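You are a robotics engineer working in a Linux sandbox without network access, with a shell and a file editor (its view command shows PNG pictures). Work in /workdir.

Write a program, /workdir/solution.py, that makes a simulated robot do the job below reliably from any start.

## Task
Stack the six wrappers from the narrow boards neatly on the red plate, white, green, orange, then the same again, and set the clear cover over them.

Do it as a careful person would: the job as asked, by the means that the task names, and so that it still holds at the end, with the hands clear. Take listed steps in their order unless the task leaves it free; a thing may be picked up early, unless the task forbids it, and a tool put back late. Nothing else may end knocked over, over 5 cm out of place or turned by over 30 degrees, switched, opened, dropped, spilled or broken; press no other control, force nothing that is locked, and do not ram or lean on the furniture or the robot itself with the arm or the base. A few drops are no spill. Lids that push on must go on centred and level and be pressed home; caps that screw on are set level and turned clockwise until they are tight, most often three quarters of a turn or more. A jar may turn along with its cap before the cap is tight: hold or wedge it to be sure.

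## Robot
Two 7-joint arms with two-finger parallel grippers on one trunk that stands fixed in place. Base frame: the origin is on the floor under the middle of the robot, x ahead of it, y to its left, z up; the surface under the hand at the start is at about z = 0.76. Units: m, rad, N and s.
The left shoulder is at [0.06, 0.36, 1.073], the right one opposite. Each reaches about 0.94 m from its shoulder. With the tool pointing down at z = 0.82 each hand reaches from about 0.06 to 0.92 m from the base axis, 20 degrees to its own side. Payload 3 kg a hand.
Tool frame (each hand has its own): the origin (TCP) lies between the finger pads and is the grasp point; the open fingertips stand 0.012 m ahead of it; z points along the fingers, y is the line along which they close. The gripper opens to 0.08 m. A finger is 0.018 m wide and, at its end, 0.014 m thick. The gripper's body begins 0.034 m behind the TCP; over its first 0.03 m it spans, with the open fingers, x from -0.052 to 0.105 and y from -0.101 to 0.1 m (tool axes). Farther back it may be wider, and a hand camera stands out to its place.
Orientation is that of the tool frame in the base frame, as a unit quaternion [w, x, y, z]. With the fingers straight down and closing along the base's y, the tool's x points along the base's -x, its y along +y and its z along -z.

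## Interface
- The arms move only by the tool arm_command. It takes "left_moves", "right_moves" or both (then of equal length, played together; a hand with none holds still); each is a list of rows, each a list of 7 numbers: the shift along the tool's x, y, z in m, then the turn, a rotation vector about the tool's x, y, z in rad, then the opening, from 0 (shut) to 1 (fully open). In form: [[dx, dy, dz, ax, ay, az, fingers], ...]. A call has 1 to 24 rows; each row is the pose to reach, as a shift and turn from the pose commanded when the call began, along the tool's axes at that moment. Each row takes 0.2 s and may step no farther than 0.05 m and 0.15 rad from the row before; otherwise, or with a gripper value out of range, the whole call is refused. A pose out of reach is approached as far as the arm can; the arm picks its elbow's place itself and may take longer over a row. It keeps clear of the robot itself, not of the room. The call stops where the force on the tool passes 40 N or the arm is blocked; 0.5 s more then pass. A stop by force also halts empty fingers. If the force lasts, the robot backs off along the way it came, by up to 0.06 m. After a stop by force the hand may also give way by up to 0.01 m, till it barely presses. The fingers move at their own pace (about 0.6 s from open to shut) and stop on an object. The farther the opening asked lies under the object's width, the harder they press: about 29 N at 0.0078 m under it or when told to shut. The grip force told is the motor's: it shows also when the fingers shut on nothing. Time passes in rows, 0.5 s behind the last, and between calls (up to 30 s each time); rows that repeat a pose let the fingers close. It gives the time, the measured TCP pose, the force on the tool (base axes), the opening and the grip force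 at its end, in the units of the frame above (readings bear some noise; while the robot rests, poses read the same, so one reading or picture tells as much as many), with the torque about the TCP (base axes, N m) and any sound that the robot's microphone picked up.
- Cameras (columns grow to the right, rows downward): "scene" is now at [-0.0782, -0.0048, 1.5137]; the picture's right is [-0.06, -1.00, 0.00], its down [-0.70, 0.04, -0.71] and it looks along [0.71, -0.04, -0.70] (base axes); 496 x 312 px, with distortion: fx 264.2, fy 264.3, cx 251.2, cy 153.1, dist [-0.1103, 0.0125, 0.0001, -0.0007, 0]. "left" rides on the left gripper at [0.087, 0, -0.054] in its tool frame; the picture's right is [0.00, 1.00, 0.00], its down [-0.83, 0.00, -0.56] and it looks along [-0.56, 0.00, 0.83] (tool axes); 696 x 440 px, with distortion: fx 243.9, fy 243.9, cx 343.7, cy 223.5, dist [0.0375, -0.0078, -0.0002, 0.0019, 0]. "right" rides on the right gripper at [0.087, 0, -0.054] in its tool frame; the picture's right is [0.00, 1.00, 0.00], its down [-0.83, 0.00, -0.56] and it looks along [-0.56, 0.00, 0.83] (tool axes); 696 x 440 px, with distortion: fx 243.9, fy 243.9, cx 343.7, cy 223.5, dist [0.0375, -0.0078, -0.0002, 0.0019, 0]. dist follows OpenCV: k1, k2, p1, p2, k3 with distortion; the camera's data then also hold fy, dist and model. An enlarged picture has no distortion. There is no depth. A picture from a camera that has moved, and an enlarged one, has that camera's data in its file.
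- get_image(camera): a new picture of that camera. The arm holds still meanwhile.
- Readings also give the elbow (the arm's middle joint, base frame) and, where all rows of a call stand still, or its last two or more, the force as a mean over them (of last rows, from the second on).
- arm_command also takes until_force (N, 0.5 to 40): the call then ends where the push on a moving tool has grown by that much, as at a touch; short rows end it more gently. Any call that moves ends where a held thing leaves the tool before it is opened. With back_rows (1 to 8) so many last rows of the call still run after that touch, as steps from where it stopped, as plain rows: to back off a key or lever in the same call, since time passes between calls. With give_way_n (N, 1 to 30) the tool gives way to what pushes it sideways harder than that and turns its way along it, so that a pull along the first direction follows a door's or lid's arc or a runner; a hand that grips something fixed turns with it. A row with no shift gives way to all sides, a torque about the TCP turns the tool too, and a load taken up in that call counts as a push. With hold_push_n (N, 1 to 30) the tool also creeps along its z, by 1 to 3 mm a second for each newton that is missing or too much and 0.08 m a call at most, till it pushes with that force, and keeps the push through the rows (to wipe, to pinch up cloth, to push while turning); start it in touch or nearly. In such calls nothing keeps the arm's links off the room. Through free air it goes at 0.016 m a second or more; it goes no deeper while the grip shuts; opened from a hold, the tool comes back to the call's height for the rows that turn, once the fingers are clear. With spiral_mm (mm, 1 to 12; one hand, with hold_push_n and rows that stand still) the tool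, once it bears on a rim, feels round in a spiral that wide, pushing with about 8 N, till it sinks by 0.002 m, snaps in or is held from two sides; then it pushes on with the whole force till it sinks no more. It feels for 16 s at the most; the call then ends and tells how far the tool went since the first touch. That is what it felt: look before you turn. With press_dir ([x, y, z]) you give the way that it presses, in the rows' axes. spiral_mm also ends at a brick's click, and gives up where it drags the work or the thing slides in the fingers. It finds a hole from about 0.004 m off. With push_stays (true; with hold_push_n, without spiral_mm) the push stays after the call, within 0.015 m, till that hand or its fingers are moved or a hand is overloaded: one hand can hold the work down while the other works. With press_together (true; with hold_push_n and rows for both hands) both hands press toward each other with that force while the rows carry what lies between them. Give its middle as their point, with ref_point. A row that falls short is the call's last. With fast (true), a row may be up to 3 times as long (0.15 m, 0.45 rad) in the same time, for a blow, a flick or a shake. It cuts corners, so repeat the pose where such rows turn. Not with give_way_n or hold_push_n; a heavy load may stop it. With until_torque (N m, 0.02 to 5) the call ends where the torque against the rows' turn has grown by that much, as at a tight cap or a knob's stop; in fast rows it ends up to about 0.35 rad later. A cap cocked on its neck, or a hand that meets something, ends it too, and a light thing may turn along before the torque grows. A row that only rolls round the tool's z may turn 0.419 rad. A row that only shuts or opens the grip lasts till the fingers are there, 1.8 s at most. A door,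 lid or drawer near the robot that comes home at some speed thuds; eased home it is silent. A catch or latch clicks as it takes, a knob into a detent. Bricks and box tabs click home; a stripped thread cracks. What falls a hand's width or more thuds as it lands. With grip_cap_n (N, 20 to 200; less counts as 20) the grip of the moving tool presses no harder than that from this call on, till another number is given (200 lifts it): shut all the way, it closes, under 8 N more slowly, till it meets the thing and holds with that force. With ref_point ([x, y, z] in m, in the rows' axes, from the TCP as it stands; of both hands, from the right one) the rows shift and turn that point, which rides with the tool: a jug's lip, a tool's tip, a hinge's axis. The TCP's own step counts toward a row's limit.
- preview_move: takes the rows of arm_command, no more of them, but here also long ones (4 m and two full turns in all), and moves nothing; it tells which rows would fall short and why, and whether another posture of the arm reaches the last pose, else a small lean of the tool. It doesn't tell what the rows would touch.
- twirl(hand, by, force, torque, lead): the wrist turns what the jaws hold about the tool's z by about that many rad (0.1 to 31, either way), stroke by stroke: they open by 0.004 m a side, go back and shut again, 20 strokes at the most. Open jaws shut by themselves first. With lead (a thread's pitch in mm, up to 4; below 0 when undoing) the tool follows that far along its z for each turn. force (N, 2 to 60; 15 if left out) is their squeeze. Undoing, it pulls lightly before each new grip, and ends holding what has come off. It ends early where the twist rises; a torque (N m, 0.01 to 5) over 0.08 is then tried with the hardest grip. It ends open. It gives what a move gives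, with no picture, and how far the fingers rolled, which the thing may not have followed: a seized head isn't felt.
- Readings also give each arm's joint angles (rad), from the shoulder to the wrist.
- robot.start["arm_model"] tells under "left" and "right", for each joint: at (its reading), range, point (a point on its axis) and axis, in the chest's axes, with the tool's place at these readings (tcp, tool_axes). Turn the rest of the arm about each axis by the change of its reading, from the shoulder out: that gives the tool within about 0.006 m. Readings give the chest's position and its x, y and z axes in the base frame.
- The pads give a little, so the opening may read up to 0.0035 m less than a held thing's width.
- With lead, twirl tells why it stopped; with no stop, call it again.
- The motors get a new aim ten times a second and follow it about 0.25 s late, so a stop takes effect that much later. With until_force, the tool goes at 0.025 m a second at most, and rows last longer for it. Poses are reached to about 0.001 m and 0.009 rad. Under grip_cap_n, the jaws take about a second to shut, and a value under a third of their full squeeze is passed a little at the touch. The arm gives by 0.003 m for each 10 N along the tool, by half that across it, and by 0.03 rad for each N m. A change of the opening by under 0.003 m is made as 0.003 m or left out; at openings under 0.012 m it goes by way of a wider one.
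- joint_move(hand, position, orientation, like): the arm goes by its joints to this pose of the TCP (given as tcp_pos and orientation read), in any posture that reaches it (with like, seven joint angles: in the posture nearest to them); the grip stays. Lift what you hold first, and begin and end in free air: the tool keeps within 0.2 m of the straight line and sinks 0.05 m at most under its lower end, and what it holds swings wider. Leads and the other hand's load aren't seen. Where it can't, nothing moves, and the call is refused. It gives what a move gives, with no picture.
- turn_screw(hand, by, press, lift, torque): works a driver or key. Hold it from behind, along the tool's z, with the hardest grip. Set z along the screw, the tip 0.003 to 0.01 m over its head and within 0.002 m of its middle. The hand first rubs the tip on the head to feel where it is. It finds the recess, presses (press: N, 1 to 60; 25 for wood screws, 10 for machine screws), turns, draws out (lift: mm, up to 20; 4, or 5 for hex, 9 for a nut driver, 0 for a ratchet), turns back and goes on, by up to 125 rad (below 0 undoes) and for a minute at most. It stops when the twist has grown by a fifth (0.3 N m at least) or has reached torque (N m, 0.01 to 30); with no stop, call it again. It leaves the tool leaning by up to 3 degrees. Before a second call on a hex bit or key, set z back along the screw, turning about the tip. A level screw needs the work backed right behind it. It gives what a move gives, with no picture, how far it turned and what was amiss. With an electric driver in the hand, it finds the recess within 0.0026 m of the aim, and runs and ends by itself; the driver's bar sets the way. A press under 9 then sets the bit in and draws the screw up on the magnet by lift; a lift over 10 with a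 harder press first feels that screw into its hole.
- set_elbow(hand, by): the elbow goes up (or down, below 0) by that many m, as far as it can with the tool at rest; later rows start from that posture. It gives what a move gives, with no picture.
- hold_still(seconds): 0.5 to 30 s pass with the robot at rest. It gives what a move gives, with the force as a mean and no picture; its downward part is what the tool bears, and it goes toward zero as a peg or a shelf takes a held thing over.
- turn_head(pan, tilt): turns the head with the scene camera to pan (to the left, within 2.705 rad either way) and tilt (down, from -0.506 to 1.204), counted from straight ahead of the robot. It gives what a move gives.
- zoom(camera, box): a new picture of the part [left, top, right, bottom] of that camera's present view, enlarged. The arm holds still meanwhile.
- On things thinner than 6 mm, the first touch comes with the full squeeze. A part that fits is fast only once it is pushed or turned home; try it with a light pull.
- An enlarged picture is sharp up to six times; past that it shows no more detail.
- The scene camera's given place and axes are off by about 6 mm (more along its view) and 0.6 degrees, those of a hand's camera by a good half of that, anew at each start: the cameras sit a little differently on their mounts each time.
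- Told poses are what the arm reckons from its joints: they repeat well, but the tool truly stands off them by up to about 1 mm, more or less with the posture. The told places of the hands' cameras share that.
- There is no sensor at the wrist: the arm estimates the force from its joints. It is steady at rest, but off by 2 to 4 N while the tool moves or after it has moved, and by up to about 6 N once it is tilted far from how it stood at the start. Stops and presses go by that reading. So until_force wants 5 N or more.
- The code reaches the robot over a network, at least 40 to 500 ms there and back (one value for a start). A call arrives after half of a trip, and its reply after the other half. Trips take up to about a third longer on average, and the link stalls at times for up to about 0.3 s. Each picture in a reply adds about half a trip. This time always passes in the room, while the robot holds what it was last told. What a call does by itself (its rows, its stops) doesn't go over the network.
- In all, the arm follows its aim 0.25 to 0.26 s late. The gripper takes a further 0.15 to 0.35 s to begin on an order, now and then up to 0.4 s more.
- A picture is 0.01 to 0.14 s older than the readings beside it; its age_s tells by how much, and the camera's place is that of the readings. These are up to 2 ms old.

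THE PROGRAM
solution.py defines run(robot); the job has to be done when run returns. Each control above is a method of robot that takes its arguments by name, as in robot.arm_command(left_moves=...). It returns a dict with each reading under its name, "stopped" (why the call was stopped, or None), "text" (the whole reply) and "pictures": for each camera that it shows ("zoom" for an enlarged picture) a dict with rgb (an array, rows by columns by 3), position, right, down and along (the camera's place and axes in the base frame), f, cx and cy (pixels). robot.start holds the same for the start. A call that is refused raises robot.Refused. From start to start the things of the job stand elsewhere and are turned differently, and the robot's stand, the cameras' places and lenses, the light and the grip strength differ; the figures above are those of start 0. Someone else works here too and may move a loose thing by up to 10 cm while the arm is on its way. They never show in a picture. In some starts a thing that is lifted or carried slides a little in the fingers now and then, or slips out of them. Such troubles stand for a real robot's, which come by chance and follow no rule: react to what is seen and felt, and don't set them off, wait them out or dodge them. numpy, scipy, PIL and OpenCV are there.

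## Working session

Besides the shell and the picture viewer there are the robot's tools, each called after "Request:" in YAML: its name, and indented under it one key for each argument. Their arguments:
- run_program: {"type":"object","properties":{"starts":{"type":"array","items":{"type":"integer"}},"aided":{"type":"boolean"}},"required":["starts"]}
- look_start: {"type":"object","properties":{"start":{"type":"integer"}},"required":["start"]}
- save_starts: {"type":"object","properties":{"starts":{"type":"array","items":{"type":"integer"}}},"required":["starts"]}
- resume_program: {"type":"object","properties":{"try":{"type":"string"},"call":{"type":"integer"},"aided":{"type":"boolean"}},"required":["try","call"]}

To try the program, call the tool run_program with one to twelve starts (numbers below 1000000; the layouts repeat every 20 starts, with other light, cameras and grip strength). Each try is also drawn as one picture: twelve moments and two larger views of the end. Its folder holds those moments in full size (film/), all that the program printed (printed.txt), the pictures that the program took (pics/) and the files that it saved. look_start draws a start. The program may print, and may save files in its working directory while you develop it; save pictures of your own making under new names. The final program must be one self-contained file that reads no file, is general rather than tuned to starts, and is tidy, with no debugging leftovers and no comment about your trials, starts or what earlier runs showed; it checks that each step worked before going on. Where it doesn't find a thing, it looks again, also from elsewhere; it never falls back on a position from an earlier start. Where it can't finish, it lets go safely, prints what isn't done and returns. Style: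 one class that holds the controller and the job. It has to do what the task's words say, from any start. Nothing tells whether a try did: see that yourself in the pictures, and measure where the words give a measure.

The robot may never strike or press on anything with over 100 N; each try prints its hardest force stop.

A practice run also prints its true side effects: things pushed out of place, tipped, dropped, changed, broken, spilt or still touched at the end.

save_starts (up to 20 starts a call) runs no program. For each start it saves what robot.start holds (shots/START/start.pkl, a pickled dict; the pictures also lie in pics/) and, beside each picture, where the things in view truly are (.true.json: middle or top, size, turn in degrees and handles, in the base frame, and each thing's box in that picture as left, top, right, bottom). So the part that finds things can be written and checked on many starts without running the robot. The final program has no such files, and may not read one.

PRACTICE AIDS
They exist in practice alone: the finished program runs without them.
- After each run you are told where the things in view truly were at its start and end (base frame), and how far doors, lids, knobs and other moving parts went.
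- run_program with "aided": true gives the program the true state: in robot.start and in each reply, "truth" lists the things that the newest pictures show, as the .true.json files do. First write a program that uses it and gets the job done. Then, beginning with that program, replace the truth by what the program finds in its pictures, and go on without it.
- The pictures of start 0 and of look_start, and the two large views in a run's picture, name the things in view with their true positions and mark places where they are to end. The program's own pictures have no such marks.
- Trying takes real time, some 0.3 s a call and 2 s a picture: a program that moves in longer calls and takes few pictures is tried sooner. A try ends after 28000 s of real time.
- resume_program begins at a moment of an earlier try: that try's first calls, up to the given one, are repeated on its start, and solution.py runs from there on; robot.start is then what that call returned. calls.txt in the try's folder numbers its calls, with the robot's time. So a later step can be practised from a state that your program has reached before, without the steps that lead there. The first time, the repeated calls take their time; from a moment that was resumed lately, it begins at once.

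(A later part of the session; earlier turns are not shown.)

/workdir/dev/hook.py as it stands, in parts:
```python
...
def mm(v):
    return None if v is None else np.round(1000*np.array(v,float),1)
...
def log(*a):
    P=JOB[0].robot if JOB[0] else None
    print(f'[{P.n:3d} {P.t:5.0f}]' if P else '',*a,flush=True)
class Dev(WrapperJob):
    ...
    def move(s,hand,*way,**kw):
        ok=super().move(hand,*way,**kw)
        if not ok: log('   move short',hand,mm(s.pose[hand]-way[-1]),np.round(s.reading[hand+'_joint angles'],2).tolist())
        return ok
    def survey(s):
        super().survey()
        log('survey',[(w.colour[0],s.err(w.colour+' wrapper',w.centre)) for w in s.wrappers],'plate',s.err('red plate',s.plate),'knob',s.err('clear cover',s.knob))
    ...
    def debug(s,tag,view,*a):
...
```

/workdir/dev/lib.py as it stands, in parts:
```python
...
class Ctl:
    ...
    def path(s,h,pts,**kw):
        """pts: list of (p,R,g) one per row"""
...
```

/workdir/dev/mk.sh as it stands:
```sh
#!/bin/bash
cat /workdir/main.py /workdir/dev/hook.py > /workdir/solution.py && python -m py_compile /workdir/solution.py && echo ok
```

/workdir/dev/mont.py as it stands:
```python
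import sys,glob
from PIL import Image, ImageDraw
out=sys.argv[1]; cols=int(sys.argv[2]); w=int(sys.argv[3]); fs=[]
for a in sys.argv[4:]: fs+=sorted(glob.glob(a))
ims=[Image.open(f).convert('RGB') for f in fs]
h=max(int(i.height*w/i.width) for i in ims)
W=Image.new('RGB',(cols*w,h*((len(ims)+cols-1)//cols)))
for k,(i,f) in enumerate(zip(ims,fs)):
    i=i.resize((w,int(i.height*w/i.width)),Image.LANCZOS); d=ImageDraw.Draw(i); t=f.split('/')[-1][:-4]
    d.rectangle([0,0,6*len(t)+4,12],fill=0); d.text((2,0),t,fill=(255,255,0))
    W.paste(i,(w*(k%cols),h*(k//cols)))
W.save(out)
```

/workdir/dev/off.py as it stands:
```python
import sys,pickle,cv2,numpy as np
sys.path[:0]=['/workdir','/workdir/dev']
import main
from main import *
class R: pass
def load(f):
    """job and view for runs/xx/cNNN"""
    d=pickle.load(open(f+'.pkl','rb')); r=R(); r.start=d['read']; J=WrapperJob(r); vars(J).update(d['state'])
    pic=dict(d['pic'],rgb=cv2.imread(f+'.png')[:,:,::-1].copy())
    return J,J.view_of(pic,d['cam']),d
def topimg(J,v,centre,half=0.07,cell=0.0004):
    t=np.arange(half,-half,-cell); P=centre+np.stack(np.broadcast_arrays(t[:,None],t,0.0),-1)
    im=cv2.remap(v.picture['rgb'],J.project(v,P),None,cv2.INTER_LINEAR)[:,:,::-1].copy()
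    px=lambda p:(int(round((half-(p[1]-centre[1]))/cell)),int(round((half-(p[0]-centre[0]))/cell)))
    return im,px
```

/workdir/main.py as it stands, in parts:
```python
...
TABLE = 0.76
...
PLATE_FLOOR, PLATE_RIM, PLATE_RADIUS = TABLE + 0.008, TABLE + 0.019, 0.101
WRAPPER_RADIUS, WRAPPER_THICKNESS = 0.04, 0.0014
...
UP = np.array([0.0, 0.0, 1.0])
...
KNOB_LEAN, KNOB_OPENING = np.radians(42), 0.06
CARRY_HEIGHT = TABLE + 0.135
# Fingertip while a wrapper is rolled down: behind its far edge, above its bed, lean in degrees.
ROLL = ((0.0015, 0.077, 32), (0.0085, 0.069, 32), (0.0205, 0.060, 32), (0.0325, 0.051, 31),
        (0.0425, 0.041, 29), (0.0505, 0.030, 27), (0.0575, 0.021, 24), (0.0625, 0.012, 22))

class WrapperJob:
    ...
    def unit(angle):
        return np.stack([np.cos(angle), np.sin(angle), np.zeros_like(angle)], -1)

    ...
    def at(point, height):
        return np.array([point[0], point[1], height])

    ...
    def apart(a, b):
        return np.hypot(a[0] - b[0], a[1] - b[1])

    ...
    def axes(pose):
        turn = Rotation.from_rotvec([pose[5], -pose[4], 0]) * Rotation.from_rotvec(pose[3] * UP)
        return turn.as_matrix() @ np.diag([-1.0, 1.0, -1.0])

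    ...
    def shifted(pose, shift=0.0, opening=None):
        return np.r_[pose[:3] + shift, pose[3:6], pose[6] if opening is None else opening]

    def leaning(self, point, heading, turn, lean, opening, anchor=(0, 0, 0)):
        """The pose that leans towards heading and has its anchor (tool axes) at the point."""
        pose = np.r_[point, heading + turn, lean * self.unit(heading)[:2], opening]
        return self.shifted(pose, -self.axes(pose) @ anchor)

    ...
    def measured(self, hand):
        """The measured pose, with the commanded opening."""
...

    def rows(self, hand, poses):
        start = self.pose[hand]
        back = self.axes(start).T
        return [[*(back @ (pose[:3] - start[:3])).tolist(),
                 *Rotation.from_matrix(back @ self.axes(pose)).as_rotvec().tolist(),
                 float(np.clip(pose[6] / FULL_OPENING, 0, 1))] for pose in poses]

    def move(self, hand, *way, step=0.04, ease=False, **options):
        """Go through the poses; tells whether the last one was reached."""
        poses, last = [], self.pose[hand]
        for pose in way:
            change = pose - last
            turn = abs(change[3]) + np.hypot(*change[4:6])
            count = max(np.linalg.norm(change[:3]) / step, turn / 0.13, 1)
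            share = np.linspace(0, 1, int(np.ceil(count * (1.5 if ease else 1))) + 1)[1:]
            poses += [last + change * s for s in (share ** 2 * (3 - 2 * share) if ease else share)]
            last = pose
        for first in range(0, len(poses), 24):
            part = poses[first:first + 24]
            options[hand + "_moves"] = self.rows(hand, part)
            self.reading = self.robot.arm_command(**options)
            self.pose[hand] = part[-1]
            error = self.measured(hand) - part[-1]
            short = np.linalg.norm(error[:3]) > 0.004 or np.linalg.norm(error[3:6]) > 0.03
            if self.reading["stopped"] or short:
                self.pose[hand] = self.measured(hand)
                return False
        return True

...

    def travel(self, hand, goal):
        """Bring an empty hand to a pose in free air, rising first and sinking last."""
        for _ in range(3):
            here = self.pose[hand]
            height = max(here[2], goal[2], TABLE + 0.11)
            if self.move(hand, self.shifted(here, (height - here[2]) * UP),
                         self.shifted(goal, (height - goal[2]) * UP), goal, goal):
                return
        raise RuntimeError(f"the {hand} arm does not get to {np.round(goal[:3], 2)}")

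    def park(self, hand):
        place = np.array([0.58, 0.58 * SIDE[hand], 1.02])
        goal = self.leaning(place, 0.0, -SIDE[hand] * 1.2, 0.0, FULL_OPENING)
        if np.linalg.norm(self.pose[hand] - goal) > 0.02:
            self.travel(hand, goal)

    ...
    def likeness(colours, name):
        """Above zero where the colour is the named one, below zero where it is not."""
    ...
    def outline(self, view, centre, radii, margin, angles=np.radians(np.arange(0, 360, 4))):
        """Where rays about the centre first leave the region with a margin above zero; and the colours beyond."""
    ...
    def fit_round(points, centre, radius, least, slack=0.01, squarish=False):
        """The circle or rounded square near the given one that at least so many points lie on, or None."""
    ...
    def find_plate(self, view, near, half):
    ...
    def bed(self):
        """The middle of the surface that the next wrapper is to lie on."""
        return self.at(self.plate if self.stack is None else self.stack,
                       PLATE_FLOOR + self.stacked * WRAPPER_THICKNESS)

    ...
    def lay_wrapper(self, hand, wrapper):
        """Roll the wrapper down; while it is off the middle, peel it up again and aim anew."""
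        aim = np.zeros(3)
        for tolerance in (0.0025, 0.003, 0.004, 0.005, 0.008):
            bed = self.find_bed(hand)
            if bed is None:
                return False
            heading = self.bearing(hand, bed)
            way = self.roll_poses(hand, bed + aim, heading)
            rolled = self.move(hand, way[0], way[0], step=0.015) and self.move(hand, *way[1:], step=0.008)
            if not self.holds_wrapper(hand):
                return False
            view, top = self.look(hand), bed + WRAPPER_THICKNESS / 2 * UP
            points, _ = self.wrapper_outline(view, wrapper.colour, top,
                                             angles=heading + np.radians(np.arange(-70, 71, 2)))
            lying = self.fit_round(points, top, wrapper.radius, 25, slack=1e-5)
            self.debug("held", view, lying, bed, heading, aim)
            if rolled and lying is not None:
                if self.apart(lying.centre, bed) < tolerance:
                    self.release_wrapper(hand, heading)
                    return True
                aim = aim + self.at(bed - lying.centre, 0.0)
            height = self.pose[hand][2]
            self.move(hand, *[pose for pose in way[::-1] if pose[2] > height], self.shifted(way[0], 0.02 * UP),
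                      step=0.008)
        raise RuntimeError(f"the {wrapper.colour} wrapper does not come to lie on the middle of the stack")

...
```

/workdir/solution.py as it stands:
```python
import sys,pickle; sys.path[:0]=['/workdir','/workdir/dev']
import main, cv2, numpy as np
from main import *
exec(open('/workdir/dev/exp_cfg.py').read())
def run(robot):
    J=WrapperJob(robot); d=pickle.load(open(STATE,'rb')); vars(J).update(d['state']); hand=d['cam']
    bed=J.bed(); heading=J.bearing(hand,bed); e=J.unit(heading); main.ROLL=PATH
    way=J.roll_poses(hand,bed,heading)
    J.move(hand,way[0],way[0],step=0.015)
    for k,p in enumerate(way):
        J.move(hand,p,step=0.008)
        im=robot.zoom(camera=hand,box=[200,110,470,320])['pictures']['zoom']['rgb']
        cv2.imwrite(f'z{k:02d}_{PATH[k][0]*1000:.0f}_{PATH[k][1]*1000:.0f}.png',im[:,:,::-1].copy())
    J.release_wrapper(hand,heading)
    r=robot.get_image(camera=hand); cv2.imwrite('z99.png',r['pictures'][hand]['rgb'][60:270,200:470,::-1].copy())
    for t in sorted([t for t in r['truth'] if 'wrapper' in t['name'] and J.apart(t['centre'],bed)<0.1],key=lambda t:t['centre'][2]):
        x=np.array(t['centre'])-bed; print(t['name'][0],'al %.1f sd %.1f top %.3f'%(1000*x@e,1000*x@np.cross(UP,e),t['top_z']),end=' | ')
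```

Request:
resume_program:
  try: "012_start1"
  call: 124
  aided: true

```text
start 1: the program ran to its end; ended at 292 s after 21 calls; force stops 0; side effects: none; picture: runs/013_start1/film.png
truly, at the start (base frame, m): white wrapper middle [0.506, 0.101, 0.78], its own corners [[0.531, 0.071, 0.781], [0.536, 0.127, 0.781], [0.48, 0.132, 0.78], [0.474, 0.075, 0.78]], 100% lying open; white wrapper middle [0.587, -0.582, 0.78], its own corners [[0.609, -0.616, 0.781], [0.621, -0.561, 0.781], [0.566, -0.548, 0.78], [0.554, -0.603, 0.78]], 100% lying open; green wrapper middle [0.496, -0.003, 0.78], its own corners [[0.522, -0.034, 0.781], [0.526, 0.022, 0.781], [0.47, 0.028, 0.78], [0.466, -0.029, 0.78]], 100% lying open; green wrapper middle [0.611, -0.479, 0.78], its own corners [[0.632, -0.512, 0.781], [0.645, -0.458, 0.781], [0.59, -0.446, 0.78], [0.576, -0.501, 0.78]], 100% lying open; orange wrapper middle [0.515, 0.206, 0.78], its own corners [[0.541, 0.175, 0.781], [0.546, 0.232, 0.781], [0.49, 0.236, 0.78], [0.484, 0.18, 0.78]], 100% lying open; orange wrapper middle [0.634, -0.377, 0.78], its own corners [[0.656, -0.411, 0.781], [0.667, -0.356, 0.781], [0.613, -0.342, 0.78], [0.601, -0.398, 0.78]], 100% lying open; clear cover middle [0.771, 0.093, 0.788], turned 35.0 degrees; red plate middle [0.509, -0.195, 0.77], turned -97.0 degrees; narrow board middle [0.519, 0.1, 0.77], turned -95.0 degrees; dumpling middle [0.806, -0.183, 0.772]; dumpling middle [0.822, -0.251, 0.774]; dumpling middle [0.842, -0.173, 0.772]; dumpling middle [0.856, -0.243, 0.774]; dumpling middle [0.829, -0.322, 0.774]; narrow board middle [0.623, -0.482, 0.77], turned -103.0 degrees; dumpling middle [0.878, -0.177, 0.773]
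truly, at the end (base frame, m): white wrapper middle [0.514, -0.193, 0.769], its own corners [[0.512, -0.233, 0.769], [0.554, -0.195, 0.769], [0.516, -0.154, 0.769], [0.473, -0.191, 0.769]], 100% lying open; white wrapper middle [0.516, -0.191, 0.773], its own corners [[0.552, -0.21, 0.773], [0.535, -0.156, 0.773], [0.481, -0.173, 0.773], [0.498, -0.226, 0.773]], 100% lying open; green wrapper middle [0.516, -0.192, 0.774], its own corners [[0.51, -0.232, 0.774], [0.554, -0.198, 0.775], [0.522, -0.151, 0.774], [0.477, -0.187, 0.774]], 100% lying open; green wrapper middle [0.519, -0.191, 0.77], its own corners [[0.554, -0.209, 0.77], [0.538, -0.155, 0.77], [0.485, -0.173, 0.77], [0.5, -0.228, 0.77]], 100% lying open; orange wrapper middle [0.516, -0.192, 0.772], its own corners [[0.511, -0.232, 0.772], [0.556, -0.197, 0.771], [0.52, -0.153, 0.771], [0.475, -0.188, 0.771]], 100% lying open; orange wrapper middle [0.518, -0.192, 0.776], its own corners [[0.554, -0.21, 0.776], [0.536, -0.157, 0.776], [0.482, -0.173, 0.776], [0.5, -0.227, 0.776]], 100% lying open; clear cover middle [0.771, 0.093, 0.788], turned 35.0 degrees; red plate middle [0.509, -0.195, 0.77], turned -97.0 degrees; dumpling middle [0.806, -0.183, 0.772]; narrow board middle [0.519, 0.1, 0.77], turned -95.0 degrees; dumpling middle [0.822, -0.251, 0.774]; narrow board middle [0.623, -0.482, 0.77], turned -103.0 degrees; dumpling middle [0.842, -0.173, 0.772]; dumpling middle [0.829, -0.322, 0.774]; dumpling middle [0.856, -0.243, 0.774]; dumpling middle [0.878, -0.177, 0.773]
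w al -2.2 sd -0.5 top 0.769 | g al 3.2 sd -0.3 top 0.770 | o al 0.1 sd -0.2 top 0.772 | w al 0.4 sd 0.7 top 0.774 | g al 0.1 sd -0.2 top 0.775 | o al 1.9 sd -0.9 top 0.777 |
```

```bash
cd /workdir && python dev/mont.py /tmp/m.png 5 310 'runs/013_start1/z*.png'
```

```text
(no output)
```

View /tmp/m.png

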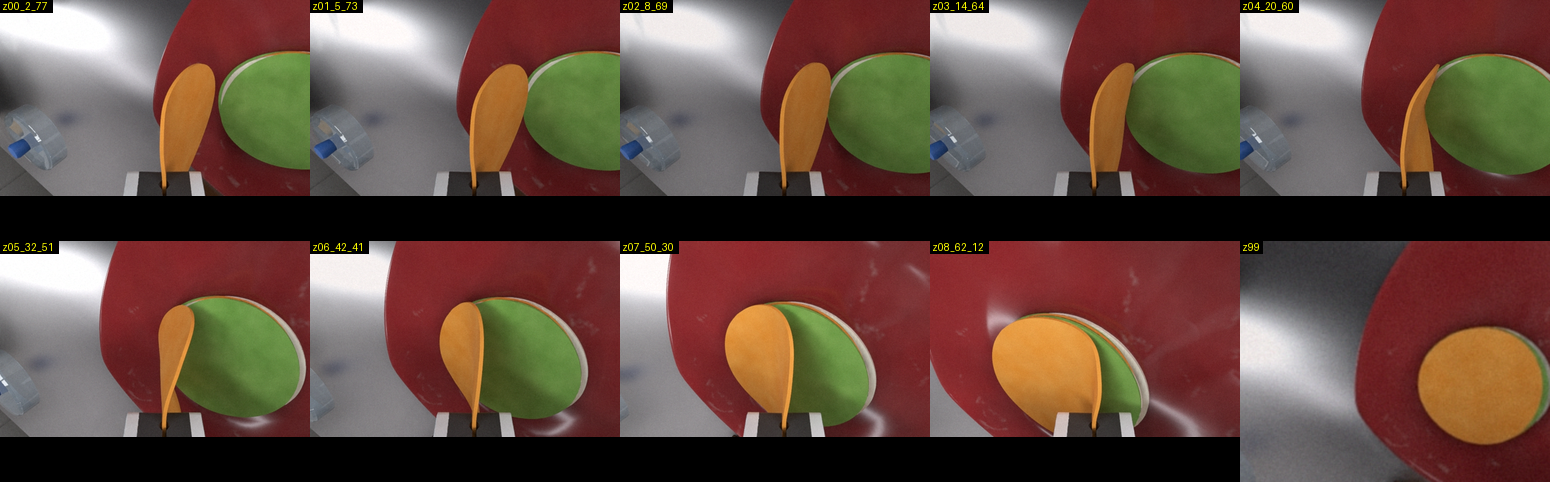

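```bash
cd /workdir && python - <<'EOF'
s=open('main.py').read()
s=s.replace('''CARRY_HEIGHT = TABLE + 0.135
''','''CARRY_HEIGHT, SWING_HEIGHT = TABLE + 0.135, TABLE + 0.22
POSTURE = [-0.3, 0.7, 0.7, 2.0, -1.0, 0.5, -1.0]  # joint angles with the elbow up and outward
''')
s=s.replace('''ROLL = ((0.0015, 0.077, 32), (0.0085, 0.069, 32), (0.0205, 0.060, 32), (0.0325, 0.051, 31),
        (0.0425, 0.041, 29), (0.0505, 0.030, 27), (0.0575, 0.021, 24), (0.0625, 0.012, 22))''',
'''ROLL = ((0.004, 0.077, 32), (0.011, 0.069, 32), (0.023, 0.060, 32), (0.035, 0.051, 31),
        (0.045, 0.041, 29), (0.053, 0.030, 27), (0.060, 0.021, 24), (0.065, 0.012, 22))''')
old=s[s.index('    def travel(self'):s.index('    def park(self')]
new='''    def swing(self, hand, goal):
        """Go by the joints to a pose high over the table, which brings the elbow back to its place."""
        orientation = np.roll(Rotation.from_matrix(self.axes(goal)).as_quat(), 1)
        try:
            self.reading = self.robot.joint_move(hand=hand, position=goal[:3].tolist(),
                                                 orientation=orientation.tolist(), like=POSTURE)
        except self.robot.Refused as why:
            self.debug("refused", None, why)
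            return
        self.pose[hand] = self.shifted(goal, opening=self.pose[hand][6])
        if not self.arrived(hand):
            self.pose[hand] = self.measured(hand)

    def travel(self, hand, goal):
        """Bring an empty hand to a pose in free air, rising first and sinking last."""
        for attempt in range(3):
            if attempt or self.apart(self.pose[hand], goal) > 0.15:
                self.move(hand, self.raised(self.pose[hand], SWING_HEIGHT))
                self.swing(hand, self.raised(goal, SWING_HEIGHT))
            height = max(self.pose[hand][2], goal[2], TABLE + 0.11)
            if self.move(hand, self.raised(self.pose[hand], height), self.raised(goal, height), goal, goal):
                return
        raise RuntimeError(f"the {hand} arm does not get to {np.round(goal[:3], 2)}")

'''
s=s.replace(old,new)
s=s.replace('''            error = self.measured(hand) - part[-1]
            short = np.linalg.norm(error[:3]) > 0.004 or np.linalg.norm(error[3:6]) > 0.03
            if self.reading["stopped"] or short:
''','''            if not self.arrived(hand):
''')
s=s.replace('''    def rows(self, hand, poses):''','''    def arrived(self, hand):
        error = self.measured(hand) - self.pose[hand]
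        close = np.linalg.norm(error[:3]) < 0.004 and np.linalg.norm(error[3:6]) < 0.03
        return close and not self.reading["stopped"]

    def rows(self, hand, poses):''')
s=s.replace('''    def leaning(self, point''','''    def raised(self, pose, height):
        return self.shifted(pose, max(height - pose[2], 0) * UP)

    def leaning(self, point''')
s=s.replace("lying = self.fit_round(points, top, wrapper.radius, 25, slack=1e-5)","lying = self.fit_round(points, top, WRAPPER_RADIUS, 25, slack=1e-5)")
s=s.replace("for tolerance in (0.0025, 0.003, 0.004, 0.005, 0.008):","for tolerance in (0.008, 0.008, 0.008):")
open('main.py','w').write(s)
h=open('dev/hook.py').read()
h=h.replace("""    def survey(s):""","""    def swing(s,hand,goal):
        t=s.robot.t; super().swing(hand,goal)
        log('   swing',hand[0],np.round(goal[:3],2).tolist(),'%.1fs'%(s.robot.t-t),np.round(s.reading[hand+'_joint angles'],1).tolist(),mm(s.measured(hand)-goal)[:6])
    def survey(s):""")
open('dev/hook.py','w').write(h)
EOF
dev/mk.sh
```

```text
ok
```

Request:
run_program:
  starts: [2,3]
  aided: true

```text
start 2: the program ran to its end; ended at 275 s after 159 calls; force stops 0; side effects: none; picture: runs/014_start2/film.png
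truly, at the start (base frame, m): white wrapper middle [0.501, -0.021, 0.78], its own corners [[0.533, -0.046, 0.781], [0.526, 0.01, 0.781], [0.47, 0.003, 0.78], [0.476, -0.053, 0.78]], 100% lying open; white wrapper middle [0.536, -0.736, 0.78], its own corners [[0.569, -0.761, 0.781], [0.56, -0.705, 0.781], [0.504, -0.712, 0.78], [0.512, -0.768, 0.78]], 100% lying open; green wrapper middle [0.514, -0.126, 0.78], its own corners [[0.546, -0.151, 0.781], [0.538, -0.095, 0.781], [0.481, -0.1, 0.78], [0.49, -0.157, 0.78]], 100% lying open; green wrapper middle [0.522, -0.632, 0.78], its own corners [[0.553, -0.656, 0.781], [0.546, -0.6, 0.781], [0.491, -0.609, 0.78], [0.497, -0.665, 0.78]], 100% lying open; orange wrapper middle [0.489, 0.083, 0.78], its own corners [[0.52, 0.058, 0.781], [0.514, 0.115, 0.781], [0.458, 0.107, 0.78], [0.464, 0.051, 0.78]], 100% lying open; orange wrapper middle [0.507, -0.528, 0.78], its own corners [[0.539, -0.552, 0.781], [0.531, -0.497, 0.781], [0.475, -0.503, 0.78], [0.483, -0.56, 0.78]], 100% lying open; clear cover middle [0.698, -0.091, 0.788], turned 174.0 degrees; red plate middle [0.618, -0.291, 0.77], turned 178.0 degrees; narrow board middle [0.514, -0.02, 0.77], turned -83.0 degrees; narrow board middle [0.534, -0.63, 0.77], turned -82.0 degrees; dumpling middle [0.856, -0.283, 0.772]
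truly, at the end (base frame, m): white wrapper middle [0.621, -0.292, 0.769], its own corners [[0.653, -0.316, 0.769], [0.645, -0.26, 0.769], [0.59, -0.268, 0.769], [0.596, -0.324, 0.769]], 100% lying open; white wrapper middle [0.621, -0.293, 0.773], its own corners [[0.653, -0.318, 0.773], [0.645, -0.262, 0.773], [0.59, -0.268, 0.773], [0.596, -0.324, 0.773]], 100% lying open; green wrapper middle [0.616, -0.294, 0.77], its own corners [[0.647, -0.32, 0.77], [0.642, -0.264, 0.77], [0.585, -0.267, 0.77], [0.591, -0.324, 0.77]], 100% lying open; orange wrapper middle [0.614, -0.296, 0.776], its own corners [[0.643, -0.323, 0.776], [0.641, -0.266, 0.776], [0.585, -0.27, 0.776], [0.586, -0.326, 0.775]], 100% lying open; orange wrapper middle [0.618, -0.294, 0.772], its own corners [[0.648, -0.321, 0.771], [0.644, -0.265, 0.771], [0.588, -0.267, 0.771], [0.591, -0.324, 0.771]], 100% lying open; clear cover middle [0.617, -0.294, 0.797], turned 158.0 degrees; red plate middle [0.618, -0.291, 0.77], turned 178.0 degrees; narrow board middle [0.534, -0.63, 0.77], turned -82.0 degrees; dumpling middle [0.891, -0.558, 0.774]; finished dumpling wrapper middle [0.876, -0.634, 0.761], its own corners [[0.905, -0.664, 0.761], [0.903, -0.607, 0.761], [0.846, -0.604, 0.761], [0.847, -0.663, 0.761]], 100% lying open; dumpling middle [0.879, -0.489, 0.773]; dumpling middle [0.879, -0.422, 0.774]; dumpling middle [0.927, -0.552, 0.775]; dumpling middle [0.915, -0.482, 0.774]; finished dumpling wrapper middle [0.917, -0.655, 0.761], its own corners [[0.944, -0.684, 0.761], [0.944, -0.622, 0.761], [0.886, -0.629, 0.762], [0.886, -0.683, 0.761]], 100% lying open; dumpling middle [0.872, -0.351, 0.774]
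truly, parts that move: second roller swivel turns from 0 (shut) to 360 (open) degrees: 0 at the start, 0 to 0 on the way, 0 at the end

start 3: the program ran to its end; ended at 318 s after 161 calls; force stops 0; side effects: none; picture: runs/014_start3/film.png
truly, at the start (base frame, m): white wrapper middle [0.644, 0.205, 0.78], its own corners [[0.662, 0.169, 0.781], [0.679, 0.223, 0.781], [0.626, 0.24, 0.78], [0.607, 0.186, 0.78]], 100% lying open; white wrapper middle [0.701, -0.533, 0.78], its own corners [[0.727, -0.565, 0.781], [0.732, -0.508, 0.781], [0.676, -0.503, 0.78], [0.671, -0.558, 0.78]], 100% lying open; green wrapper middle [0.612, 0.105, 0.78], its own corners [[0.63, 0.069, 0.781], [0.646, 0.122, 0.781], [0.593, 0.141, 0.78], [0.576, 0.087, 0.78]], 100% lying open; green wrapper middle [0.712, -0.429, 0.78], its own corners [[0.736, -0.459, 0.781], [0.743, -0.403, 0.781], [0.687, -0.399, 0.78], [0.68, -0.455, 0.78]], 100% lying open; orange wrapper middle [0.676, 0.304, 0.78], its own corners [[0.694, 0.269, 0.781], [0.712, 0.323, 0.781], [0.658, 0.339, 0.78], [0.64, 0.286, 0.78]], 100% lying open; orange wrapper middle [0.722, -0.324, 0.78], its own corners [[0.747, -0.355, 0.781], [0.752, -0.299, 0.781], [0.696, -0.293, 0.78], [0.691, -0.349, 0.78]], 100% lying open; clear cover middle [0.855, 0.2, 0.788], turned 113.0 degrees; red plate middle [0.671, -0.101, 0.77], turned 79.0 degrees; narrow board middle [0.656, 0.201, 0.77], turned -108.0 degrees; narrow board middle [0.724, -0.43, 0.77], turned -96.0 degrees
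truly, at the end (base frame, m): white wrapper middle [0.674, -0.094, 0.769], its own corners [[0.68, -0.134, 0.769], [0.714, -0.089, 0.769], [0.669, -0.055, 0.769], [0.634, -0.1, 0.769]], 100% lying open; white wrapper middle [0.671, -0.093, 0.773], its own corners [[0.709, -0.109, 0.773], [0.686, -0.056, 0.773], [0.634, -0.078, 0.773], [0.656, -0.13, 0.773]], 100% lying open; green wrapper middle [0.666, -0.096, 0.774], its own corners [[0.703, -0.11, 0.774], [0.68, -0.058, 0.774], [0.63, -0.082, 0.774], [0.651, -0.135, 0.774]], 100% lying open; orange wrapper middle [0.672, -0.094, 0.771], its own corners [[0.676, -0.134, 0.771], [0.712, -0.09, 0.771], [0.668, -0.055, 0.771], [0.631, -0.098, 0.771]], 100% lying open; orange wrapper middle [0.666, -0.098, 0.776], its own corners [[0.703, -0.113, 0.776], [0.681, -0.062, 0.776], [0.628, -0.082, 0.776], [0.651, -0.135, 0.775]], 100% lying open; clear cover middle [0.669, -0.094, 0.797], turned 88.0 degrees; red plate middle [0.671, -0.101, 0.77], turned 79.0 degrees; narrow board middle [0.724, -0.43, 0.77], turned -96.0 degrees
truly, parts that move: second roller swivel turns from 0 (shut) to 360 (open) degrees: 0 at the start, 0 to 0 on the way, 0 at the end
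```

```bash
cd /workdir && cat runs/014_start2/log.txt | cut -c1-190; echo; grep -v "swing\|taken" runs/014_start3/log.txt | cut -c1-190
```

```text
[  2     5]    swing l [0.58, 0.58, 1.02] 3.4s [-0.6, 0.1, 0.2, 2.1, -0.0, 1.0, -1.6] [-0.2  0.1  0.3  1.8  1.1  1.7]
[  5    10]    swing r [0.58, -0.58, 1.02] 3.0s [-0.6, 0.1, 0.2, 2.1, -0.0, 1.0, -1.6] [-0.6 -0.1  0.   2.6  3.3  2.3]
[ 11    17]    swing l [0.5, 0.15, 1.05] 3.3s [-0.3, -0.2, 0.7, 2.3, 0.2, 1.0, 0.3] [-0.3  0.   0.2  4.  -2.  -0. ]
[ 15    22]    swing l [0.58, 0.58, 1.02] 3.2s [-0.6, 0.1, 0.2, 2.1, -0.0, 1.0, -1.6] [-0.2  0.3 -0.2 -3.8  2.3  3.3]
[ 18    28]    swing r [0.5, -0.2, 1.05] 3.1s [-0.4, -0.3, 0.7, 2.4, 0.2, 1.0, 0.2] [-0.5  0.8  0.6 -2.  -4.  -2. ]
[ 22    32]    swing r [0.5, -0.5, 1.05] 2.1s [-0.2, -0.2, -0.1, 2.4, -0.0, 1.0, -0.3] [-0.2 -0.2 -0.1  0.   0.   4. ]
[ 24    34] survey [('w', 'err [-0.7 11.9  0.7]'), ('o', 'err [-4.1 13.7  0.7]'), ('g', 'err [3.1 2.  0.7]'), ('g', 'err [-5.9 -1.9  0.7]'), ('o', 'err [-4.6 -0.9  0.7]'), ('w', 'err [3.  0.
[ 27    41]    swing l [0.51, -0.03, 0.98] 3.2s [0.8, 0.2, -0.0, 2.0, 0.0, 0.9, 0.3] [-0.3 -0.4  0.   0.  -1.5  2.4]
[ 35    53] calib left True [ 0.6  2.1  5.7 -2.6  0.7 -2.7]
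[ 37    58]    swing l [0.58, 0.58, 1.02] 3.1s [-0.6, 0.1, 0.2, 2.1, -0.0, 1.0, -1.6] [ 0.6 -1.1 -0.2  1.8  2.8  0.5]
[ 46    75] calib right True [ 1.8 -0.2 -4.2  1.2 -0.6  1.2]
[ 48    80]    swing r [0.46, -0.01, 0.98] 4.0s [-0.2, -0.1, 0.9, 2.5, -0.9, 0.3, -0.2] [0.3 0.  0.3 2.8 2.4 1.8]
[ 50    83] hover white right err [-0.3 -0.2  0.7] r 40.8 over 16.8 head 7 slant 0.00 sup 61
[ 54    92] taken gap 1.8
[ 56    95] bed [ 618.4 -291.6  768. ] plate err [ 0.4 -0.6  9. ] gap 1.8
[ 59   100] held al -1.8 sd -1.0 sup 65 aim [0. 0. 0.]
[ 61   102] laid al -1.2 sd -0.6 r 39.9 sup 81
[ 61   102]    true stack w[ 0. -1.] bed [ 0.4 -0.6]
[ 63   107]    swing r [0.47, -0.13, 0.98] 3.6s [0.5, -0.2, -0.1, 2.7, -1.0, 0.2, -0.3] [-0.3 -0.4  0.2  1.7  0.4 -2.6]
[ 65   109] hover green right err [-0.1  0.4  0.7] r 40.2 over 16.2 head 7 slant 0.00 sup 56
[ 69   119] taken gap 1.8
[ 71   122] bed [ 617.8 -292.3  769.4] plate err [ 0.2 -1.1  9. ] gap 1.8
[ 74   127] held al -3.1 sd -2.0 sup 54 aim [0. 0. 0.]
[ 76   130] laid al -1.2 sd -1.5 r 39.8 sup 83
[ 76   130]    true stack w[ 3. -1.] g[-2. -3.] bed [-0.2 -1.3]
[ 78   135]    swing r [0.46, -0.52, 0.98] 3.6s [-1.1, 0.0, 0.3, 2.4, -2.2, -0.5, -0.1] [-0.4 -0.4  0.1 -1.6 -1.8 -0.3]
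[ 80   138] hover orange right err [-0.6  0.2  0.7] r 42.0 over 19.0 head 9 slant 0.00 sup 66
[ 84   147] taken gap 1.8
[ 86   150] bed [ 618.5 -292.4  770.8] plate err [ 0.1 -1.5  9. ] gap 1.8
[ 89   155] held al -0.0 sd -1.8 sup 66 aim [0. 0. 0.]
[ 91   158] laid al -1.6 sd -3.1 r 39.9 sup 67
[ 91   158]    true stack w[ 3. -1.] g[-2. -3.] o[ 0. -3.] bed [ 0.5 -1.4]
[ 93   162]    swing r [0.5, -0.74, 0.98] 3.2s [-2.0, 0.3, 1.2, 2.3, 0.4, 0.4, -2.8] [ 0.1 -0.5 -0.4  4.7 -1.5  2.4]
[ 95   164] hover white right err [1.6 0.4 0.7] r 39.6 over 14.6 head 8 slant 0.00 sup 64
[ 99   173] taken gap 1.8
[101   178] bed [ 618.6 -293.1  772.2] plate err [-0.  -1.8  9. ] gap 1.8
[104   182] held al 2.2 sd -1.0 sup 61 aim [0. 0. 0.]
[106   185] laid al 2.5 sd -0.5 r 39.9 sup 80
[106   185]    true stack w[ 3. -1.] g[-2. -3.] o[ 0. -3.] w[ 3. -2.] bed [ 0.6 -2.1]
[108   189]    swing r [0.49, -0.63, 0.98] 2.0s [0.7, -0.4, -1.3, 2.6, 0.2, 0.2, -2.6] [-0.6 -0.2 -0.7  1.6  4.   3.9]
[110   191] hover green right err [-0.5  0.3  0.7] r 39.8 over 15.8 head 8 slant 0.00 sup 58
[114   200] taken gap 1.8
[116   205] bed [ 619.6 -293.4  773.6] plate err [ 0.  -1.7  9. ] gap 1.8
[119   210] held al -7.5 sd 1.0 sup 65 aim [0. 0. 0.]
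[121   212] laid al -6.5 sd 0.3 r 39.3 sup 77
[121   212]    true stack w[ 3. -1.] g[-2. -3.] o[ 0. -3.] w[ 3. -2.] g[-5. -3.] bed [ 1.6 -2.4]
[123   218]    swing r [0.44, 0.08, 0.98] 3.8s [0.6, 0.1, 0.2, 2.3, -0.9, 0.5, -0.0] [-0.2 -0.1 -0.5 -1.7  0.9 -1. ]
[125   220] hover orange right err [0.9 0.8 0.7] r 41.0 over 16.0 head 7 slant 0.00 sup 57
[129   229] taken gap 1.8
[131   233] bed [ 616.1 -293.6  775. ] plate err [-0.  -2.1  9. ] gap 1.8
[134   238] held al -3.6 sd -2.1 sup 64 aim [0. 0. 0.]
[136   241] laid al -3.5 sd -2.3 r 40.4 sup 82
[136   241]    true stack w[ 3. -1.] g[-2. -3.] o[ 0. -3.] w[ 3. -2.] g[-5. -3.] o[-4. -5.] bed [-1.9 -2.6]
[138   242]    TEXT right hand out of reach, approached as far as the arm can: row 3 (row 3: joint 5, 6 at its end (1 is at the shoulder); short by 0.029 m and 0.017 rad)
[138   242]    move short right [ -1.4  -0.4 -28.6  -0.4  11.    2.    0. ] [0.37, 0.42, -0.35, 1.79, -2.86, -0.57, 1.32]
[139   247]    swing r [0.66, -0.09, 0.98] 5.2s [-0.4, 0.5, 0.8, 2.1, -1.5, 0.2, -1.9] [-0.  -0.  -0.8  2.   0.8 -0.1]
[141   250] knob spot err [-3. -1. 28.] measured err [-0.1  0.4 32.5] [697.9 -90.6 820.5]
[143   251] knob spot err [-3. -3. 28.] measured err [ 0.1 -0.5 31.6] [698.1 -91.5 819.6]
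[149   260] cover over [ 618.8 -290.9  779. ]
[151   263]    STOP arm_command stopped in row 8 (right hand): the force on the tool changed by as much as was asked; the commanded pose now lies on the row's line, as far along as the tool 
[151   263]    move short right [ 0.2  0.2  9.5 -0.1  0.6 -2.3  0. ] [-0.8, 0.65, 0.8, 2.22, -2.55, 0.34, -1.03]
[154   266] knob spot err [-4.3 -2.  19. ] measured err [ 0.1 -0.4 23.6] [ 617.1 -294.4  820.6]
[156   268] knob spot err [-3.9 -2.4 19. ] measured err [ 0.2 -0.2 25.2] [ 617.2 -294.2  822.2]
Done: six wrappers are stacked on the plate under the cover.
[158   273]    swing r [0.58, -0.58, 1.02] 3.6s [-0.7, 0.1, 0.3, 2.1, -0.0, 1.0, -1.6] [-0.1 -0.1 -0.1  1.  -3.3 -2.3]
[159   275] end

[ 13    21] survey [('w', 'err [-5.6 -4.7  0.7]'), ('w', 'err [-11.    2.9   0.7]'), ('o', 'err [-6.3 -7.8  0.7]'), ('o', 'err [-13.    1.1   0.7]'), ('g', 'err [-2.5  8.7  0.7]'), ('g', 'er
[ 23    41] calib left True [-1.1  0.2  5.2 -5.9 -1.9 -4.3]
[ 36    66] calib right True [-4.1 -4.5  1.9  1.8 -3.6  2.3]
[ 43    79] hover white left err [-1.5 -1.6  0.7] r 41.4 over 17.4 head -17 slant 0.00 sup 61
[ 49    93] bed [672.9 -94.4 768. ] plate err [1.9 6.6 9. ] gap 1.8
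[ 52    99] held al -0.5 sd 0.1 sup 66 aim [0. 0. 0.]
[ 54   102] laid al -1.0 sd 0.0 r 40.4 sup 75
[ 54   102]    true stack w[2. 8.] bed [1.9 6.6]
[ 58   109] hover green left err [-1.  -1.6  0.7] r 40.1 over 15.1 head -18 slant 0.00 sup 51
[ 64   123] bed [672.1 -94.1 769.4] plate err [1.7 7.7 9. ] gap 1.8
[ 67   129] held al -3.4 sd -2.3 sup 58 aim [0. 0. 0.]
[ 69   133] laid al -2.7 sd -0.4 r 39.5 sup 76
[ 69   133]    true stack w[3. 7.] g[-2.  9.] bed [1.1 6.9]
[ 73   140] hover orange left err [ 0.6 -0.4  0.7] r 40.4 over 14.4 head -17 slant 0.00 sup 66
[ 79   155] bed [671.8 -93.5 770.8] plate err [1.9 6.9 9. ] gap 1.8
[ 82   161] held al 1.2 sd -0.9 sup 65 aim [0. 0. 0.]
[ 84   164] laid al 0.4 sd -1.8 r 40.3 sup 88
[ 84   164]    true stack w[3. 7.] g[-2.  9.] o[1. 7.] bed [0.8 7.5]
[ 89   175] hover white right err [ 2.2 -0.   0.7] r 40.0 over 15.0 head -5 slant 0.00 sup 64
[ 95   190] bed [673.1 -91.6 772.2] plate err [ 0.8 -1.6  9. ] gap 1.4
[ 98   196] held al -1.4 sd -2.1 sup 57 aim [0. 0. 0.]
[100   199] laid al -1.6 sd -0.2 r 39.8 sup 73
[100   199]    true stack w[3. 7.] g[-2.  9.] o[1. 7.] w[0. 8.] bed [2.1 9.4]
[104   207] hover green right err [0.5 1.  0.7] r 39.7 over 15.7 head -5 slant 0.00 sup 59
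[110   222] bed [672.8 -92.2 773.6] plate err [ 0.7 -1.4  9. ] gap 1.8
[113   228] held al -7.2 sd -0.4 sup 69 aim [0. 0. 0.]
[115   231] laid al -6.7 sd -0.7 r 39.5 sup 81
[115   231]    true stack w[3. 7.] g[-2.  9.] o[1. 7.] w[0. 8.] g[-5.  5.] bed [1.8 8.8]
[119   238] hover orange right err [-0.4  0.2  0.7] r 41.8 over 18.8 head -6 slant 0.00 sup 64
[125   252] bed [670.2 -94.4 775. ] plate err [ 0.5 -1.8  9. ] gap 1.8
[128   258] held al -5.6 sd -2.0 sup 69 aim [0. 0. 0.]
[130   261] laid al -5.1 sd -1.4 r 40.5 sup 77
[130   261]    true stack w[3. 7.] g[-2.  9.] o[1. 7.] w[0. 8.] g[-5.  5.] o[-5.  3.] bed [-0.8  6.6]
[138   275] knob spot err [-4. -3. 28.] measured err [-0.6 -1.5 32.2] [854.4 198.5 820.2]
[140   277] knob spot err [-4. -5. 28.] measured err [ 0.1 -1.2 30.3] [855.1 198.8 818.3]
[146   288] cover over [ 671.5 -100.8  779. ]
[148   293]    STOP arm_command stopped in row 9 (left hand): the force on the tool changed by as much as was asked; the commanded pose now lies on the row's line, as far along as the tool g
[148   293]    move short left [-0.6 -1.6  8.9 -1.2 -3.5  4.9  0. ] [0.03, 1.04, 0.64, 1.54, -1.82, 0.26, -1.85]
[156   308] knob spot err [-3.1 -5.  19. ] measured err [ 0.9 -1.2 23.2] [669.9 -95.2 820.2]
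[158   310] knob spot err [-3.1 -5.2 19. ] measured err [ 0.7 -1.1 24.5] [669.7 -95.1 821.5]
Done: six wrappers are stacked on the plate under the cover.
[161   318] end
```

```bash
cd /workdir && python - <<'EOF'
import sys,re; sys.path[:0]=['/workdir/dev']
from off import *
ims=[]
for run,n in (('014_start3',49),('014_start3',95),('012_start1',34),('012_start0',37)):
    J,v,d=load(f'runs/{run}/c{n:03d}')
    P=np.array([t for t in d['truth'] if t['name']=='red plate'][0]['centre']); c=J.at(P,PLATE_RIM)
    im,px=topimg(J,v,c,0.13,0.0007)
    pts,_=J.outline(v,c,np.arange(0.14,0.07,-0.0005),lambda s:-J.likeness(s,'red'))
    for p in pts: cv2.circle(im,px(p),2,(0,255,0),-1)
    f=J.find_plate(v,c,0.15); cv2.circle(im,px(f),3,(255,255,0),-1); cv2.circle(im,px(c),3,(0,255,255),-1); ims.append(im)
cv2.imwrite('/tmp/m.png',np.hstack(ims))
# hanging geometry
for run,off in (('012_start0',-2.5),('012_start1',-2.5),('014_start2',0),('014_start3',0)):
    L=open(f'runs/{run}/log.txt').read().split('\n'); first=False
    for i,l in enumerate(L):
        if ' hover ' in l: first=True; col=l.split('hover ')[1].split()[0]; r=float(l.split(' r ')[1].split()[0])
        if '] bed' in l and first:
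            first=False; n=int(l[1:4]); J,v,d=load(f'runs/{run}/c{n:03d}'); h=d['cam']; q=J.measured(h)
            tip=q[:3]+J.axes(q)[:,2]*0.012; e=J.unit(np.arctan2(q[5],q[4]))
            t=max([t for t in d['truth'] if t['name']==col+' wrapper'],key=lambda t:t['centre'][2]); c=np.array(t['centre'])-tip
            oc=np.array(t['own_corners'])-tip; low=oc[np.argsort(oc[:,2])[:2]].mean(0)
            al=float(L[i+1].split('al ')[1].split()[0])+off+(r-40 if off else 0)
            print(run[-6:],J.stacked,col[0],h[0],'r %.1f centre fwd %.1f side %.1f down %.1f | low fwd %.1f down %.1f | held al %.1f'%(r,1000*c@e,1000*c@np.cross(UP,e),-1000*c[2],1000*low@e,-1000*low[2],al), L[i+1].split('sd ')[1].split()[0])
EOF
```

```text
start0 0 w l r 41.4 centre fwd 3.7 side 0.8 down 31.8 | low fwd 8.8 down 58.8 | held al 1.8 2.7
start0 1 g r r 39.7 centre fwd 3.7 side -1.7 down 29.6 | low fwd 4.1 down 56.6 | held al -6.0 -2.2
start0 2 o l r 40.5 centre fwd 3.7 side -0.1 down 31.6 | low fwd 5.0 down 59.1 | held al 1.9 0.5
start0 3 w r r 39.7 centre fwd 4.9 side -2.1 down 31.5 | low fwd 6.8 down 59.0 | held al 1.3 -2.6
start0 4 g l r 40.0 centre fwd 4.0 side 0.6 down 31.1 | low fwd 5.2 down 58.6 | held al 2.5 -0.0
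start0 5 o r r 42.0 centre fwd 4.4 side -2.3 down 30.6 | low fwd 5.3 down 57.6 | held al 0.2 -2.3
start1 0 w l r 41.2 centre fwd 4.4 side 0.4 down 29.8 | low fwd 6.5 down 57.8 | held al -0.7 -0.2
start1 1 g r r 39.7 centre fwd 4.3 side -2.3 down 29.5 | low fwd 5.3 down 58.0 | held al -5.3 -2.8
start1 2 o l r 40.6 centre fwd 3.9 side -0.5 down 31.3 | low fwd 5.7 down 59.8 | held al -1.8 -0.2
start1 3 w r r 39.7 centre fwd 4.5 side -2.6 down 31.0 | low fwd 5.8 down 59.5 | held al 0.5 -2.9
start1 4 g l r 40.1 centre fwd 4.4 side -0.6 down 29.8 | low fwd 7.1 down 57.8 | held al -3.3 -2.0
start1 5 o r r 41.6 centre fwd 4.0 side -1.3 down 28.2 | low fwd 6.2 down 56.2 | held al -4.7 -1.2
start2 0 w r r 40.8 centre fwd 3.8 side -1.4 down 29.3 | low fwd 5.6 down 57.3 | held al -1.8 -1.0
start2 1 g r r 40.2 centre fwd 3.4 side -1.8 down 29.1 | low fwd 6.2 down 56.6 | held al -3.1 -2.0
start2 2 o r r 42.0 centre fwd 3.5 side -2.0 down 30.5 | low fwd 6.2 down 58.0 | held al 0.0 -1.8
start2 3 w r r 39.6 centre fwd 4.1 side -0.9 down 31.8 | low fwd 4.6 down 59.8 | held al 2.2 -1.0
start2 4 g r r 39.8 centre fwd 4.0 side 0.3 down 29.4 | low fwd 6.0 down 57.4 | held al -7.5 1.0
start2 5 o r r 41.0 centre fwd 3.4 side -2.7 down 30.6 | low fwd 5.3 down 59.1 | held al -3.6 -2.1
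start3 0 w l r 41.4 centre fwd 5.1 side 0.7 down 28.9 | low fwd 7.1 down 56.9 | held al -0.5 0.1
start3 1 g l r 40.1 centre fwd 3.6 side 0.6 down 28.5 | low fwd 5.1 down 57.0 | held al -3.4 -2.3
start3 2 o l r 40.4 centre fwd 4.6 side -0.8 down 31.0 | low fwd 6.6 down 59.0 | held al 1.2 -0.9
start3 3 w r r 40.0 centre fwd 3.2 side -0.8 down 33.9 | low fwd 5.7 down 61.9 | held al -1.4 -2.1
start3 4 g r r 39.7 centre fwd 3.6 side -0.8 down 29.2 | low fwd 4.2 down 56.7 | held al -7.2 -0.4
start3 5 o r r 41.8 centre fwd 4.0 side -0.6 down 28.7 | low fwd 5.4 down 56.7 | held al -5.6 -2.0
```

View /tmp/m.png

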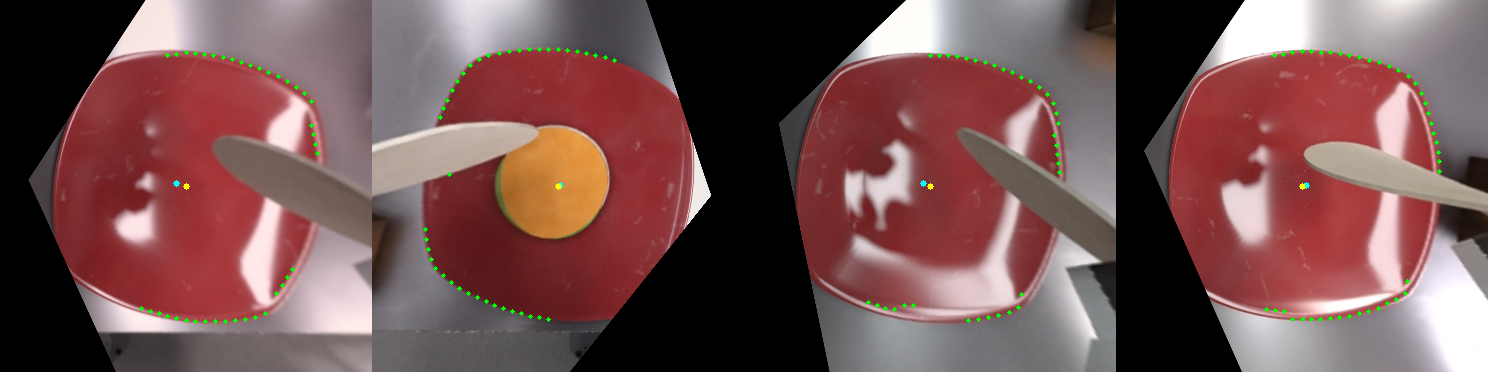

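```bash
cd /workdir && cat > dev/laid.py <<'EOF'
import sys,re; sys.path[:0]=['/workdir/dev']
from off import *
rows=[]
for run in sys.argv[1:]:
    ims=[]
    for l in open(f'/workdir/runs/{run}/log.txt'):
        if '] laid' in l:
            n=int(l[1:4]); J,v,d=load(f'/workdir/runs/{run}/c{n:03d}'); c=J.bed()
            im,px=topimg(J,v,c,0.055,0.0005); cv2.putText(im,str(n),(3,14),0,0.45,(0,255,255),1); ims.append(im[:220,:220])
    rows.append(np.hstack((ims+[np.zeros((220,220,3),np.uint8)]*7)[:7 if len(ims)>6 else 6]))
w=max(r.shape[1] for r in rows)
cv2.imwrite('/tmp/m.png',np.vstack([np.pad(r,((0,0),(0,w-r.shape[1]),(0,0))) for r in rows]))
EOF
python dev/laid.py 012_start0 014_start2 014_start3
```

```text
(no output)
```

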